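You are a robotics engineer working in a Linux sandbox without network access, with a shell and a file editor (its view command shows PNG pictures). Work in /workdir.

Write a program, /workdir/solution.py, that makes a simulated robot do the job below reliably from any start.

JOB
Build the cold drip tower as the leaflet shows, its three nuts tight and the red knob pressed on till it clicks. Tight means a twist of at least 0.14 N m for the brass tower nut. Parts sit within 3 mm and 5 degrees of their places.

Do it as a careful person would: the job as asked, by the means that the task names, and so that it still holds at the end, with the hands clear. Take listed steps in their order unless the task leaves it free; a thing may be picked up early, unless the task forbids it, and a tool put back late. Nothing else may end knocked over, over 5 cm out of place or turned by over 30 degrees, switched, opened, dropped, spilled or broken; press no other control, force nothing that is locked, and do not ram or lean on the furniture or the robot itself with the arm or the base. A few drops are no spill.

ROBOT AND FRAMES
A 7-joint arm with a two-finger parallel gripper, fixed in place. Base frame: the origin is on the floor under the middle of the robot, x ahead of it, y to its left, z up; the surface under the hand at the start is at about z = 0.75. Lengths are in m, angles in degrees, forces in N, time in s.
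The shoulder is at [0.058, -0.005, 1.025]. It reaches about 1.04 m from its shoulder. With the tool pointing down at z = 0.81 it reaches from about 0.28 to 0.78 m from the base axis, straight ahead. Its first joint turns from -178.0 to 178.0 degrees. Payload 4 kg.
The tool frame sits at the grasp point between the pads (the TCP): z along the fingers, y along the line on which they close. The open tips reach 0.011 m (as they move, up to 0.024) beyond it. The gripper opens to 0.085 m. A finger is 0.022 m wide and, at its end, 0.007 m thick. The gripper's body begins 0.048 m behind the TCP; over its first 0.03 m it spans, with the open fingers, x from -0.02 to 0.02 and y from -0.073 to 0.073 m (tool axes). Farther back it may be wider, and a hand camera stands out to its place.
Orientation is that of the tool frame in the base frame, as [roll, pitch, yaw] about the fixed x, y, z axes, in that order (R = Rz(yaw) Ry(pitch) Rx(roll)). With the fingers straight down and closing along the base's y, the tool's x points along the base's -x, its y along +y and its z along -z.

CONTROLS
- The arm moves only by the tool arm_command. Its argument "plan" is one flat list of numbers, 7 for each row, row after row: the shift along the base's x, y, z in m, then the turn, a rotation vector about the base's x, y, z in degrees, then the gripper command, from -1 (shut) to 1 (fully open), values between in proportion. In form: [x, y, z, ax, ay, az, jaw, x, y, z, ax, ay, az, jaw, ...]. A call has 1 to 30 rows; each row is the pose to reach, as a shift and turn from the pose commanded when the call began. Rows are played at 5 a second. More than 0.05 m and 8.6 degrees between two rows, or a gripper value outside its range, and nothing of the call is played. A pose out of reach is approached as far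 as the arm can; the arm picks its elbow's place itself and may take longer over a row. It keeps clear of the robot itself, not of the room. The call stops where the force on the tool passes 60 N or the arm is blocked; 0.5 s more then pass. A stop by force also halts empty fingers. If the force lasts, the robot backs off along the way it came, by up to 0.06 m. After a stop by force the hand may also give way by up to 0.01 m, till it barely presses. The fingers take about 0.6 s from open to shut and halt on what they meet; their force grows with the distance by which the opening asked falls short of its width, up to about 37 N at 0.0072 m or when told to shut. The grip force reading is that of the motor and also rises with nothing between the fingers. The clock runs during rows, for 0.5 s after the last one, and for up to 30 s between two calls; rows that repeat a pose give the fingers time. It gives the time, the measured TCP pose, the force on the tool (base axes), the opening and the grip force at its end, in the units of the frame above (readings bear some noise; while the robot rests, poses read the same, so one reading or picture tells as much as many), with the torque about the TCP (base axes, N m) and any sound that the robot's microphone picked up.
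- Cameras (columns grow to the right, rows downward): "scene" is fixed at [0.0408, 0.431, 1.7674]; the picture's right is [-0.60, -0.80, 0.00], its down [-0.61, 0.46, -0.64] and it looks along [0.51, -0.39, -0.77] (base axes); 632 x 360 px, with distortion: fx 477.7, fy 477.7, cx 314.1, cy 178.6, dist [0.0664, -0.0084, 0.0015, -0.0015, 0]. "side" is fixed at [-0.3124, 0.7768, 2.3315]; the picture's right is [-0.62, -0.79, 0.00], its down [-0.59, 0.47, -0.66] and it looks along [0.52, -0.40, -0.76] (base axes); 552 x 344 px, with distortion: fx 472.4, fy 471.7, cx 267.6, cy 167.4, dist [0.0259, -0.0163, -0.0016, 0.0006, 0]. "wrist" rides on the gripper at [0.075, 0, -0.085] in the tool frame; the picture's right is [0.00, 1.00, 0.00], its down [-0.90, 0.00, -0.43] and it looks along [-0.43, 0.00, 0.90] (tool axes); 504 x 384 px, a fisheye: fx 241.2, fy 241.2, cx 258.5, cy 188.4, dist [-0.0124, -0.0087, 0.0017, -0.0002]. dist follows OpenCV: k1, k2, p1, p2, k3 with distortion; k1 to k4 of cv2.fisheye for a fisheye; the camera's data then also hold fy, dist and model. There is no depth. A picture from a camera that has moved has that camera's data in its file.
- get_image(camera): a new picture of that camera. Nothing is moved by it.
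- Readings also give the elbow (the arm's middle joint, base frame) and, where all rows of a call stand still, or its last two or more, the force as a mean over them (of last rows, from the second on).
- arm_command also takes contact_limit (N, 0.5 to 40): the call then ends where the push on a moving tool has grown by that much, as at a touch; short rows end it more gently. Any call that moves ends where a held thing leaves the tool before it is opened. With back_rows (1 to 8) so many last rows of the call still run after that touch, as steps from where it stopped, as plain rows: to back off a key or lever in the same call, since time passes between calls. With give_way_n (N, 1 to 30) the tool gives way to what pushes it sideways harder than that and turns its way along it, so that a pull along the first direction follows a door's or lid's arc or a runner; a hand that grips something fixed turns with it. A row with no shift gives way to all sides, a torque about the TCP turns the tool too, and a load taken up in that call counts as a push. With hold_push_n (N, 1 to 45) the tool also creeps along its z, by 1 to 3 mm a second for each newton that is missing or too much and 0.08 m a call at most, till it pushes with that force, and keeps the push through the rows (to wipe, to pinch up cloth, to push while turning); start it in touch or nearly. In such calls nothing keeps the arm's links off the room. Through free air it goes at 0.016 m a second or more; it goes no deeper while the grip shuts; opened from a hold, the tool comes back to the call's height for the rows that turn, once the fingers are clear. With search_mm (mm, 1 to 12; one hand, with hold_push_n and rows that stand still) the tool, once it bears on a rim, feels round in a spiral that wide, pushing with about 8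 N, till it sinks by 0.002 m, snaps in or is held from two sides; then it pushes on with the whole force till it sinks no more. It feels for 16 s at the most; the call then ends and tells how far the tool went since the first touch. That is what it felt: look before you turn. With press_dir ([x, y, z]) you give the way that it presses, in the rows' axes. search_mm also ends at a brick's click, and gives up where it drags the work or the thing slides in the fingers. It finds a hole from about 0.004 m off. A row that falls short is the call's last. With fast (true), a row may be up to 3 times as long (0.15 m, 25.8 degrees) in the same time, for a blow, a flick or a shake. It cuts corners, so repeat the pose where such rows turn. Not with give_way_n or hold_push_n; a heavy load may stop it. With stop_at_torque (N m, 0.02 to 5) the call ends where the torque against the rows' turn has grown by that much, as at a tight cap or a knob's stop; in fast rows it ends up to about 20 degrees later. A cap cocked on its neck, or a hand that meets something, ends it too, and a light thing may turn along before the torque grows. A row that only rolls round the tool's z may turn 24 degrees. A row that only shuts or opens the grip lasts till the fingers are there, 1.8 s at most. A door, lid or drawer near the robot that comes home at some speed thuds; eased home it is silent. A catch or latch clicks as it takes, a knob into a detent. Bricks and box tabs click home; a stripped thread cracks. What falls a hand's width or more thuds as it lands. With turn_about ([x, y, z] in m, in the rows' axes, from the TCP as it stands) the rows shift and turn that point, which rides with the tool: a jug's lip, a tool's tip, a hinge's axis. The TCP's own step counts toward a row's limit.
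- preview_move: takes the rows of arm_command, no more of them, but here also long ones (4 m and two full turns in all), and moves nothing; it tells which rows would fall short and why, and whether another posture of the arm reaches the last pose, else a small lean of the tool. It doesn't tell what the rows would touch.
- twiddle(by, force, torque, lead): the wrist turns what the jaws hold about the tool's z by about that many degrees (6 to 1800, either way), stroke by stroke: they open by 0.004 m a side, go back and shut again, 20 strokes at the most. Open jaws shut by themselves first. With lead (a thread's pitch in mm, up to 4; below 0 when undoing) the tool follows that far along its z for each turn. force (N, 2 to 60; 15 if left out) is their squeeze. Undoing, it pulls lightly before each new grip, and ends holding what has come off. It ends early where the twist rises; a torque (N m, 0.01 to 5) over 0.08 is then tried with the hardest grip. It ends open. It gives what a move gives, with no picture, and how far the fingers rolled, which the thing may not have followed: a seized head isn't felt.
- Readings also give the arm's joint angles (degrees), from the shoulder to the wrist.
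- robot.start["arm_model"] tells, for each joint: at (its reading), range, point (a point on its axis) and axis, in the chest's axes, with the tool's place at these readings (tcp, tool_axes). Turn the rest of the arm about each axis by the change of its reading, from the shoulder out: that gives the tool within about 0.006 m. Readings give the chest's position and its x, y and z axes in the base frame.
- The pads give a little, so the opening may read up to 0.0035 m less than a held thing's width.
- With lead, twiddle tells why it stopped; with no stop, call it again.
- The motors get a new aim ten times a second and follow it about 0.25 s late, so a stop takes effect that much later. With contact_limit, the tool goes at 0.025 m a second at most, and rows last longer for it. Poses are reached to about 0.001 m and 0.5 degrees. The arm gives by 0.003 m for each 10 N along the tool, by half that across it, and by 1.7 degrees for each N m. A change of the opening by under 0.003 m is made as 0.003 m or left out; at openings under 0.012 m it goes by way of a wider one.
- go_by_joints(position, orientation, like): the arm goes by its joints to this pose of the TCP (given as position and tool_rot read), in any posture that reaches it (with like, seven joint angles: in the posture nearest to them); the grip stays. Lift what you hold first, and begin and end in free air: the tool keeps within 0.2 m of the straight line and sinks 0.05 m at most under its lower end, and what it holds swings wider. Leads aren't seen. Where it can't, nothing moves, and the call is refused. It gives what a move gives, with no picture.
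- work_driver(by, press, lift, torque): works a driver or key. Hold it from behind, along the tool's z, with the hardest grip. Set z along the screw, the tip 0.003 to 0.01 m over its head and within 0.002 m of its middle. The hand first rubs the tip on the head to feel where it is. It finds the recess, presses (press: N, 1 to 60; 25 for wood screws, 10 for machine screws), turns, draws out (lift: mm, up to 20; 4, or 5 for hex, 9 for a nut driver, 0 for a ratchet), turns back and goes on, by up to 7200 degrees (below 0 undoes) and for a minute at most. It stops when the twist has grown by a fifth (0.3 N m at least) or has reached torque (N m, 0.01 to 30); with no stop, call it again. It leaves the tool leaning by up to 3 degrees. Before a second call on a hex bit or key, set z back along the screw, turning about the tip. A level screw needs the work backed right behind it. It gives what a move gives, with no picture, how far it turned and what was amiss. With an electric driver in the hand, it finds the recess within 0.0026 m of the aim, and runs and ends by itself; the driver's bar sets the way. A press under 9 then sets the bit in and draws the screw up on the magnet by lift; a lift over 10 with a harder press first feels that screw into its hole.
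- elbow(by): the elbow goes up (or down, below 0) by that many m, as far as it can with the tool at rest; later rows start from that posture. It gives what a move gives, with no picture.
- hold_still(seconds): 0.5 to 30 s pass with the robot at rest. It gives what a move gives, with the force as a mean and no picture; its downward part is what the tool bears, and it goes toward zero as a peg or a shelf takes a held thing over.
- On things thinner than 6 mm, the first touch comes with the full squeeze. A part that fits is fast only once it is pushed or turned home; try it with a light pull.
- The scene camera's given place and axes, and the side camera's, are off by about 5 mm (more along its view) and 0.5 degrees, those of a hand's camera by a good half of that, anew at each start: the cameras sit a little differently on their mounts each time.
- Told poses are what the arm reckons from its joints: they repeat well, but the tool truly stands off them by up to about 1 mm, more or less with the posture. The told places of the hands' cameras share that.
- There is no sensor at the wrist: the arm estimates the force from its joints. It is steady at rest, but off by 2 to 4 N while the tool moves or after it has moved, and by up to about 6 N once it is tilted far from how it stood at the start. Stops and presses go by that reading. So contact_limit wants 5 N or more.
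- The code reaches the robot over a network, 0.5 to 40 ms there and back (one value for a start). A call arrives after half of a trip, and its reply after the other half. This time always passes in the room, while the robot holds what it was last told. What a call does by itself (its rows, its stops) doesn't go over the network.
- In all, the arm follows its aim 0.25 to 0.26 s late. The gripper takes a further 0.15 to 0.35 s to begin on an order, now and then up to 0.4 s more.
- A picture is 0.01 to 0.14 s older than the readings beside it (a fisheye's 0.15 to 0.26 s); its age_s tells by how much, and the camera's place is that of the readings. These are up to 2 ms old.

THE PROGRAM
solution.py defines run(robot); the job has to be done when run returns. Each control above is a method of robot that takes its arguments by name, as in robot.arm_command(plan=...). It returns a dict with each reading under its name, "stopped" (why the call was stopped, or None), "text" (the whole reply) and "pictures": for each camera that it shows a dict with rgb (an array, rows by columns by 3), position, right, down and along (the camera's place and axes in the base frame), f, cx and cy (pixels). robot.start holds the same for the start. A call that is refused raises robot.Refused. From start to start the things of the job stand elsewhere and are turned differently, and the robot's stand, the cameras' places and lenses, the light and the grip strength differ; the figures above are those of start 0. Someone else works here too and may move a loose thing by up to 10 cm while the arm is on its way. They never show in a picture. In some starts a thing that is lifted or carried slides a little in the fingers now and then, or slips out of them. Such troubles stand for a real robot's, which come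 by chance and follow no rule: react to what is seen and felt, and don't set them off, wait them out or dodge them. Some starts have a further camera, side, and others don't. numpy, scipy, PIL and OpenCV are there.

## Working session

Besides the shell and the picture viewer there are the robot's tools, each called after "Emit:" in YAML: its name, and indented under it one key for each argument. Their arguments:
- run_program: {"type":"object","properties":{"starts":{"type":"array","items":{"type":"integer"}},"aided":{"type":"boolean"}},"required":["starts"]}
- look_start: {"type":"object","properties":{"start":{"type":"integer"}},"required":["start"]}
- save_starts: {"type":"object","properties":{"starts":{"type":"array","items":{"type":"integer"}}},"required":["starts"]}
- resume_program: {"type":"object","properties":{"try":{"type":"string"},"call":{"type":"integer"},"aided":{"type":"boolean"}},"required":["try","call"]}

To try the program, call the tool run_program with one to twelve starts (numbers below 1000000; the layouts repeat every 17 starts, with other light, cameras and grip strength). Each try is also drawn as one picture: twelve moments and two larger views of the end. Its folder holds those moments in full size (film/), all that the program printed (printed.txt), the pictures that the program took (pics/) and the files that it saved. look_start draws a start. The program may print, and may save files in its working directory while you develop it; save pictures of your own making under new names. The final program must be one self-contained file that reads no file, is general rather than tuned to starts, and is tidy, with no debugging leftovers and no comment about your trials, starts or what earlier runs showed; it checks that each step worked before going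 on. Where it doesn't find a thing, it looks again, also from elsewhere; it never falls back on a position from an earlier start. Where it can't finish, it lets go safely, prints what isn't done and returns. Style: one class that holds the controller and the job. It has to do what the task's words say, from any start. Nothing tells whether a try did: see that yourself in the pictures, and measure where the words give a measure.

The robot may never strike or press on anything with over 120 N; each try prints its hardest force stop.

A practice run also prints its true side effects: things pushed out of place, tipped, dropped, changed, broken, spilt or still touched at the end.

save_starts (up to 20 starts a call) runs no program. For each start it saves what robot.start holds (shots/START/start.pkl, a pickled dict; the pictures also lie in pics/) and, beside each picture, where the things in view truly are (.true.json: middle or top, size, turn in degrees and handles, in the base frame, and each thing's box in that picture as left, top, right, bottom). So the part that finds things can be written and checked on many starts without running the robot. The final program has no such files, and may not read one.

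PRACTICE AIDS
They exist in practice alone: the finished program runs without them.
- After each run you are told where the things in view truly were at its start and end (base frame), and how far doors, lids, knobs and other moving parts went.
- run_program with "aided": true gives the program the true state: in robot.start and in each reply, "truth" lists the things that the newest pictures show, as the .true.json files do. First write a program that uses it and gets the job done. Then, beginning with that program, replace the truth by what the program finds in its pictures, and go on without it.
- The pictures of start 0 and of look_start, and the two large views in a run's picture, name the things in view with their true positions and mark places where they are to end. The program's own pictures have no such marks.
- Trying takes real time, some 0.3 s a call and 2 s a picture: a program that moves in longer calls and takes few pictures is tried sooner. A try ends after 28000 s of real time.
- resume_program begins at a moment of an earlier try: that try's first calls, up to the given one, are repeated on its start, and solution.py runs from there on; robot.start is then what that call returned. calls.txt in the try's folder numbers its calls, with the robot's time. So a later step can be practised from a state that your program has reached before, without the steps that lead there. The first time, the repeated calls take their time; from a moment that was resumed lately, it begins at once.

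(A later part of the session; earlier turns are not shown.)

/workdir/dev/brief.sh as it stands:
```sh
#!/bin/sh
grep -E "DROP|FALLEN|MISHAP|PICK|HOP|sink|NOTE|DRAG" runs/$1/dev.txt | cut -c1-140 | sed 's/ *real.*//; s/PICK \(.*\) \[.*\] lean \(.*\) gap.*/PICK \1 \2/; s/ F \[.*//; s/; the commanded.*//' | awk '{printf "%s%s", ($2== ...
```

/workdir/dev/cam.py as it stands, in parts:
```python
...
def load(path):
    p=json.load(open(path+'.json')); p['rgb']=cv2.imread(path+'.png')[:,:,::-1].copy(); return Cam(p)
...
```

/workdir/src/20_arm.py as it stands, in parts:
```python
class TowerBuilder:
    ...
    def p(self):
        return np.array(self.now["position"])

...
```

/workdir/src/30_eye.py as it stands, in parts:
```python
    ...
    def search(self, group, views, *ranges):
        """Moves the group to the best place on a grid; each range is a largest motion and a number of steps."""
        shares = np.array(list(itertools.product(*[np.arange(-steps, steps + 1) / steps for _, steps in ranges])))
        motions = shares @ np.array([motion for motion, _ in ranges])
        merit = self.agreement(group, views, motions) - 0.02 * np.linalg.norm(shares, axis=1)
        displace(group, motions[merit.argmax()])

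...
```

Emit:
run_program:
  starts: [62,64,67,55,58,54]
  aided: true

```text
start 62: the program ran to its end; ended at 3005 s after 1772 calls; force stops 0; side effects: none; picture: runs/030_start62/film.png
truly, at the start (base frame, m): tower base middle [0.344, -0.308, 0.877], turned -131.0 degrees; wooden pillar middle [0.504, -0.111, 0.81], turned -101.0 degrees; wooden pillar middle [0.555, -0.121, 0.81], turned -101.0 degrees; wooden pillar middle [0.495, -0.16, 0.81], turned -101.0 degrees; ring shelf middle [0.779, -0.122, 0.756], turned 89.0 degrees; wooden pillar middle [0.546, -0.17, 0.81], turned -101.0 degrees; wooden pillar middle [0.485, -0.209, 0.81], turned -101.0 degrees; wooden pillar middle [0.536, -0.219, 0.81], turned -101.0 degrees; ring shelf middle [0.685, -0.375, 0.756], turned 161.0 degrees; banded carafe middle [0.249, -0.43, 0.785], turned 29.0 degrees; carafe funnel middle [0.079, -0.395, 0.758], turned -70.0 degrees; amber grounds glass middle [0.31, -0.527, 0.781], turned -135.0 degrees; steel filter middle [0.203, -0.848, 0.777], turned -178.0 degrees; spreader dish middle [0.409, -0.571, 0.757], turned -98.0 degrees; blue water glass middle [-0.003, -0.476, 0.789], turned -164.0 degrees; valve needle middle [0.502, -0.261, 0.812], turned -101.0 degrees
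truly, at the end (base frame, m): tower base middle [0.344, -0.31, 0.877], turned -128.0 degrees; wooden pillar middle [0.393, -0.348, 0.816], turned -165.0 degrees; wooden pillar middle [0.287, -0.334, 0.816], turned -78.0 degrees; wooden pillar middle [0.353, -0.248, 0.816], turned -134.0 degrees; ring shelf middle [0.346, -0.294, 0.984], turned -9.0 degrees; wooden pillar middle [0.286, -0.333, 0.928], turned -138.0 degrees; wooden pillar middle [0.393, -0.348, 0.928], turned -117.0 degrees; wooden pillar middle [0.353, -0.249, 0.928], turned -122.0 degrees; ring shelf middle [0.347, -0.295, 0.872], turned -8.0 degrees; banded carafe middle [0.344, -0.308, 0.801], turned -5.0 degrees; carafe funnel middle [0.344, -0.307, 0.837], turned -85.0 degrees; amber grounds glass middle [0.346, -0.31, 0.895], turned -114.0 degrees; steel filter middle [0.347, -0.31, 0.895], turned -136.0 degrees; spreader dish middle [0.345, -0.309, 0.93], turned -56.0 degrees; blue water glass middle [0.344, -0.31, 1.009], turned -74.0 degrees; valve needle middle [0.344, -0.31, 1.024], turned -73.0 degrees
Mishap: stopped in row 4: the held thing left the tool; the commanded pose is now the measured one
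Mishap: stopped in row 4: the held thing left the tool; the commanded pose is now the measured one
Mishap: no nut is to be had
Mishap: there is no grip that gets the nut to its place
Mishap: stopped in row 5: the held thing left the tool; the commanded pose is now the measured one
Mishap: the nut has left the fingers
Mishap: no nut is to be had
Mishap: no nut is to be had
Mishap: no nut is to be had
Mishap: stopped in row 2: the held thing left the tool; the commanded pose is now the measured one
The tower is built.

start 64: the program ran to its end; ended at 1143 s after 742 calls; force stops 0; side effects: none; picture: runs/030_start64/film.png
truly, at the start (base frame, m): tower base middle [0.487, -0.002, 0.877], turned 0.0 degrees; wooden pillar middle [0.423, 0.268, 0.81], turned -78.0 degrees; wooden pillar middle [0.474, 0.279, 0.81], turned -78.0 degrees; wooden pillar middle [0.433, 0.219, 0.81], turned -78.0 degrees; ring shelf middle [0.398, 0.429, 0.756], turned -98.0 degrees; wooden pillar middle [0.484, 0.23, 0.81], turned -78.0 degrees; wooden pillar middle [0.443, 0.17, 0.81], turned -78.0 degrees; wooden pillar middle [0.494, 0.181, 0.81], turned -78.0 degrees; ring shelf middle [0.792, 0.229, 0.756], turned 21.0 degrees; banded carafe middle [0.731, -0.12, 0.785], turned -57.0 degrees; carafe funnel middle [0.564, -0.205, 0.758], turned -97.0 degrees; amber grounds glass middle [0.466, -0.27, 0.781], turned 125.0 degrees; steel filter middle [0.554, -0.483, 0.777], turned 108.0 degrees; spreader dish middle [0.573, -0.344, 0.757], turned 30.0 degrees; blue water glass middle [0.696, -0.427, 0.789], turned -74.0 degrees; valve needle middle [0.479, 0.129, 0.812], turned -78.0 degrees
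truly, at the end (base frame, m): tower base middle [0.489, -0.002, 0.877], turned 0.0 degrees; wooden pillar middle [0.543, -0.034, 0.816], turned -19.0 degrees; wooden pillar middle [0.435, -0.034, 0.816], turned -26.0 degrees; wooden pillar middle [0.488, 0.06, 0.816], turned -97.0 degrees; ring shelf middle [0.502, -0.01, 0.872], turned -120.0 degrees; wooden pillar middle [0.484, 0.23, 0.81], turned -78.0 degrees; wooden pillar middle [0.443, 0.17, 0.81], turned -78.0 degrees; wooden pillar middle [0.494, 0.181, 0.81], turned -78.0 degrees; ring shelf middle [0.792, 0.229, 0.756], turned 21.0 degrees; banded carafe middle [0.487, -0.003, 0.801], turned 96.0 degrees; carafe funnel middle [0.486, -0.003, 0.837], turned -48.0 degrees; amber grounds glass middle [0.488, -0.002, 0.895], turned 135.0 degrees; steel filter middle [0.58, -0.051, 0.762], turned 155.0 degrees; spreader dish middle [0.573, -0.344, 0.757], turned 30.0 degrees; blue water glass middle [0.696, -0.427, 0.789], turned -74.0 degrees; valve needle middle [0.479, 0.129, 0.812], turned -78.0 degrees
Mishap: stopped in row 8: the held thing left the tool; the commanded pose is now the measured one
Mishap: no filter is to be had
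Mishap: no filter is to be had
Mishap: no filter is to be had
Mishap: no filter is to be had
Mishap: no filter is to be had
Not done: the filter is not in; the dish is not in; the pillar is not in; the pillar is not in; the pillar is not in; the shelf is not in; the nut is not in; the nut is not in; the nut is not in; the blue glass is not in; the needle is not in; the lid is not in; the knob is not in

start 67: the program ran to its end; ended at 1475 s after 701 calls; force stops 0; side effects: none; picture: runs/030_start67/film.png
truly, at the start (base frame, m): tower base middle [0.463, -0.414, 0.877], turned -135.0 degrees; wooden pillar middle [0.64, -0.175, 0.81], turned -162.0 degrees; wooden pillar middle [0.656, -0.224, 0.81], turned -162.0 degrees; wooden pillar middle [0.592, -0.19, 0.81], turned -162.0 degrees; ring shelf middle [0.597, 0.062, 0.756], turned -117.0 degrees; wooden pillar middle [0.608, -0.24, 0.81], turned -162.0 degrees; wooden pillar middle [0.545, -0.206, 0.81], turned -162.0 degrees; wooden pillar middle [0.561, -0.255, 0.81], turned -162.0 degrees; ring shelf middle [0.749, -0.34, 0.756], turned -145.0 degrees; banded carafe middle [0.148, -0.358, 0.785], turned 159.0 degrees; carafe funnel middle [0.268, -0.592, 0.758], turned -164.0 degrees; amber grounds glass middle [0.395, -0.563, 0.781], turned -72.0 degrees; steel filter middle [0.238, -0.801, 0.777], turned 16.0 degrees; spreader dish middle [0.236, -0.435, 0.757], turned -170.0 degrees; blue water glass middle [0.224, -0.681, 0.789], turned 133.0 degrees; valve needle middle [0.507, -0.245, 0.812], turned -162.0 degrees
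truly, at the end (base frame, m): tower base middle [0.464, -0.415, 0.877], turned -135.0 degrees; wooden pillar middle [0.479, -0.354, 0.816], turned 147.0 degrees; wooden pillar middle [0.479, -0.354, 0.928], turned 178.0 degrees; wooden pillar middle [0.404, -0.431, 0.816], turned -166.0 degrees; ring shelf middle [0.475, -0.425, 0.872], turned -135.0 degrees; wooden pillar middle [0.404, -0.431, 0.928], turned 173.0 degrees; wooden pillar middle [0.508, -0.458, 0.816], turned 109.0 degrees; wooden pillar middle [0.508, -0.458, 0.928], turned 178.0 degrees; ring shelf middle [0.475, -0.425, 0.984], turned -135.0 degrees; banded carafe middle [0.464, -0.414, 0.801], turned 129.0 degrees; carafe funnel middle [0.464, -0.414, 0.837], turned 161.0 degrees; amber grounds glass middle [0.464, -0.413, 0.895], turned -57.0 degrees; steel filter middle [0.465, -0.413, 0.895], turned 12.0 degrees; spreader dish middle [0.464, -0.414, 0.93], turned -146.0 degrees; blue water glass middle [0.465, -0.415, 1.009], turned 162.0 degrees; valve needle middle [0.465, -0.415, 1.024], turned -177.0 degrees
The tower is built.

start 55: the program ran to its end; ended at 1546 s after 754 calls; force stops 0; side effects: none; picture: runs/030_start55/film.png
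truly, at the start (base frame, m): tower base middle [0.486, -0.415, 0.877], turned 48.0 degrees; wooden pillar middle [0.653, -0.155, 0.81], turned -152.0 degrees; wooden pillar middle [0.677, -0.201, 0.81], turned -152.0 degrees; wooden pillar middle [0.609, -0.179, 0.81], turned -152.0 degrees; ring shelf middle [0.664, 0.041, 0.756], turned -68.0 degrees; wooden pillar middle [0.633, -0.225, 0.81], turned -152.0 degrees; wooden pillar middle [0.565, -0.203, 0.81], turned -152.0 degrees; wooden pillar middle [0.59, -0.249, 0.81], turned -152.0 degrees; ring shelf middle [0.456, -0.099, 0.756], turned 81.0 degrees; banded carafe middle [0.248, -0.558, 0.785], turned -149.0 degrees; carafe funnel middle [0.22, -0.434, 0.758], turned 140.0 degrees; amber grounds glass middle [0.162, -0.612, 0.781], turned 35.0 degrees; steel filter middle [0.333, -0.48, 0.777], turned 61.0 degrees; spreader dish middle [0.218, -0.705, 0.757], turned 0.0 degrees; blue water glass middle [0.015, -0.639, 0.789], turned -21.0 degrees; valve needle middle [0.535, -0.249, 0.812], turned -152.0 degrees
truly, at the end (base frame, m): tower base middle [0.486, -0.415, 0.877], turned 48.0 degrees; wooden pillar middle [0.44, -0.373, 0.816], turned 135.0 degrees; wooden pillar middle [0.545, -0.395, 0.928], turned 147.0 degrees; wooden pillar middle [0.545, -0.396, 0.816], turned 137.0 degrees; ring shelf middle [0.483, -0.43, 0.872], turned 168.0 degrees; wooden pillar middle [0.44, -0.373, 0.928], turned 137.0 degrees; wooden pillar middle [0.473, -0.475, 0.816], turned -147.0 degrees; wooden pillar middle [0.473, -0.475, 0.928], turned 143.0 degrees; ring shelf middle [0.475, -0.404, 0.984], turned 48.0 degrees; banded carafe middle [0.486, -0.416, 0.801], turned -164.0 degrees; carafe funnel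 middle [0.486, -0.416, 0.837], turned 123.0 degrees; amber grounds glass middle [0.486, -0.415, 0.895], turned -27.0 degrees; steel filter middle [0.486, -0.415, 0.895], turned 34.0 degrees; spreader dish middle [0.487, -0.416, 0.93], turned -7.0 degrees; blue water glass middle [0.487, -0.415, 1.009], turned -13.0 degrees; valve needle middle [0.487, -0.415, 1.024], turned 146.0 degrees
Mishap: the carafe is not where it was seen
The tower is built.

start 58: the program ran to its end; ended at 1682 s after 825 calls; force stops 0; side effects: none; picture: runs/030_start58/film.png
truly, at the start (base frame, m): tower base middle [0.609, -0.391, 0.877], turned -42.0 degrees; wooden pillar middle [0.529, -0.09, 0.81], turned -157.0 degrees; wooden pillar middle [0.55, -0.138, 0.81], turned -157.0 degrees; wooden pillar middle [0.483, -0.11, 0.81], turned -157.0 degrees; ring shelf middle [0.607, -0.004, 0.756], turned -35.0 degrees; wooden pillar middle [0.504, -0.158, 0.81], turned -157.0 degrees; wooden pillar middle [0.437, -0.129, 0.81], turned -157.0 degrees; wooden pillar middle [0.457, -0.177, 0.81], turned -157.0 degrees; ring shelf middle [0.757, -0.223, 0.756], turned -116.0 degrees; banded carafe middle [0.343, -0.389, 0.785], turned 117.0 degrees; carafe funnel middle [0.153, -0.613, 0.758], turned -10.0 degrees; amber grounds glass middle [0.029, -0.549, 0.781], turned 117.0 degrees; steel filter middle [0.289, -0.503, 0.777], turned -89.0 degrees; spreader dish middle [0.147, -0.408, 0.757], turned -104.0 degrees; blue water glass middle [0.076, -0.723, 0.789], turned -135.0 degrees; valve needle middle [0.403, -0.172, 0.812], turned -157.0 degrees
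truly, at the end (base frame, m): tower base middle [0.523, -0.34, 0.877], turned -68.0 degrees; wooden pillar middle [0.473, -0.302, 0.816], turned -128.0 degrees; wooden pillar middle [0.515, -0.401, 0.928], turned 163.0 degrees; wooden pillar middle [0.579, -0.316, 0.816], turned -171.0 degrees; ring shelf middle [0.538, -0.334, 0.872], turned -68.0 degrees; wooden pillar middle [0.58, -0.316, 0.928], turned 156.0 degrees; wooden pillar middle [0.515, -0.401, 0.816], turned -123.0 degrees; wooden pillar middle [0.474, -0.302, 0.928], turned 146.0 degrees; ring shelf middle [0.521, -0.355, 0.984], turned 173.0 degrees; banded carafe middle [0.523, -0.34, 0.801], turned 134.0 degrees; carafe funnel middle [0.524, -0.34, 0.837], turned 37.0 degrees; amber grounds glass middle [0.524, -0.341, 0.895], turned 119.0 degrees; steel filter middle [0.525, -0.341, 0.895], turned -61.0 degrees; spreader dish middle [0.525, -0.34, 0.93], turned -61.0 degrees; blue water glass middle [0.524, -0.34, 1.009], turned -127.0 degrees; valve needle middle [0.524, -0.34, 1.024], turned 146.0 degrees
Mishap: stopped in row 2: the held thing left the tool; the commanded pose is now the measured one
The tower is built.

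start 54: the program ran to its end; ended at 1511 s after 698 calls; force stops 0; side effects: none; picture: runs/030_start54/film.png
truly, at the start (base frame, m): tower base middle [0.478, -0.418, 0.877], turned -127.0 degrees; wooden pillar middle [0.569, -0.108, 0.81], turned -172.0 degrees; wooden pillar middle [0.576, -0.159, 0.81], turned -172.0 degrees; wooden pillar middle [0.519, -0.114, 0.81], turned -172.0 degrees; ring shelf middle [0.808, -0.222, 0.756], turned -49.0 degrees; wooden pillar middle [0.526, -0.166, 0.81], turned -172.0 degrees; wooden pillar middle [0.47, -0.121, 0.81], turned -172.0 degrees; wooden pillar middle [0.477, -0.173, 0.81], turned -172.0 degrees; ring shelf middle [0.686, -0.351, 0.756], turned 118.0 degrees; banded carafe middle [0.31, -0.245, 0.785], turned 167.0 degrees; carafe funnel middle [0.221, -0.337, 0.758], turned 75.0 degrees; amber grounds glass middle [0.237, -0.584, 0.781], turned 2.0 degrees; steel filter middle [0.322, -0.627, 0.777], turned 22.0 degrees; spreader dish middle [0.155, -0.636, 0.757], turned -134.0 degrees; blue water glass middle [0.188, -0.818, 0.789], turned 36.0 degrees; valve needle middle [0.426, -0.153, 0.812], turned -172.0 degrees
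truly, at the end (base frame, m): tower base middle [0.48, -0.387, 0.877], turned -121.0 degrees; wooden pillar middle [0.482, -0.325, 0.816], turned -154.0 degrees; wooden pillar middle [0.426, -0.416, 0.928], turned 151.0 degrees; wooden pillar middle [0.425, -0.416, 0.816], turned -149.0 degrees; ring shelf middle [0.494, -0.395, 0.984], turned -121.0 degrees; wooden pillar middle [0.533, -0.419, 0.928], turned 163.0 degrees; wooden pillar middle [0.533, -0.42, 0.816], turned 140.0 degrees; wooden pillar middle [0.481, -0.324, 0.928], turned 136.0 degrees; ring shelf middle [0.48, -0.371, 0.872], turned -2.0 degrees; banded carafe middle [0.481, -0.388, 0.801], turned 120.0 degrees; carafe funnel middle [0.481, -0.389, 0.837], turned 49.0 degrees; amber grounds glass middle [0.479, -0.386, 0.895], turned 47.0 degrees; steel filter middle [0.479, -0.386, 0.895], turned 62.0 degrees; spreader dish middle [0.479, -0.384, 0.93], turned -84.0 degrees; blue water glass middle [0.481, -0.387, 1.009], turned 74.0 degrees; valve needle middle [0.481, -0.388, 1.024], turned 172.0 degrees
The tower is built.
```

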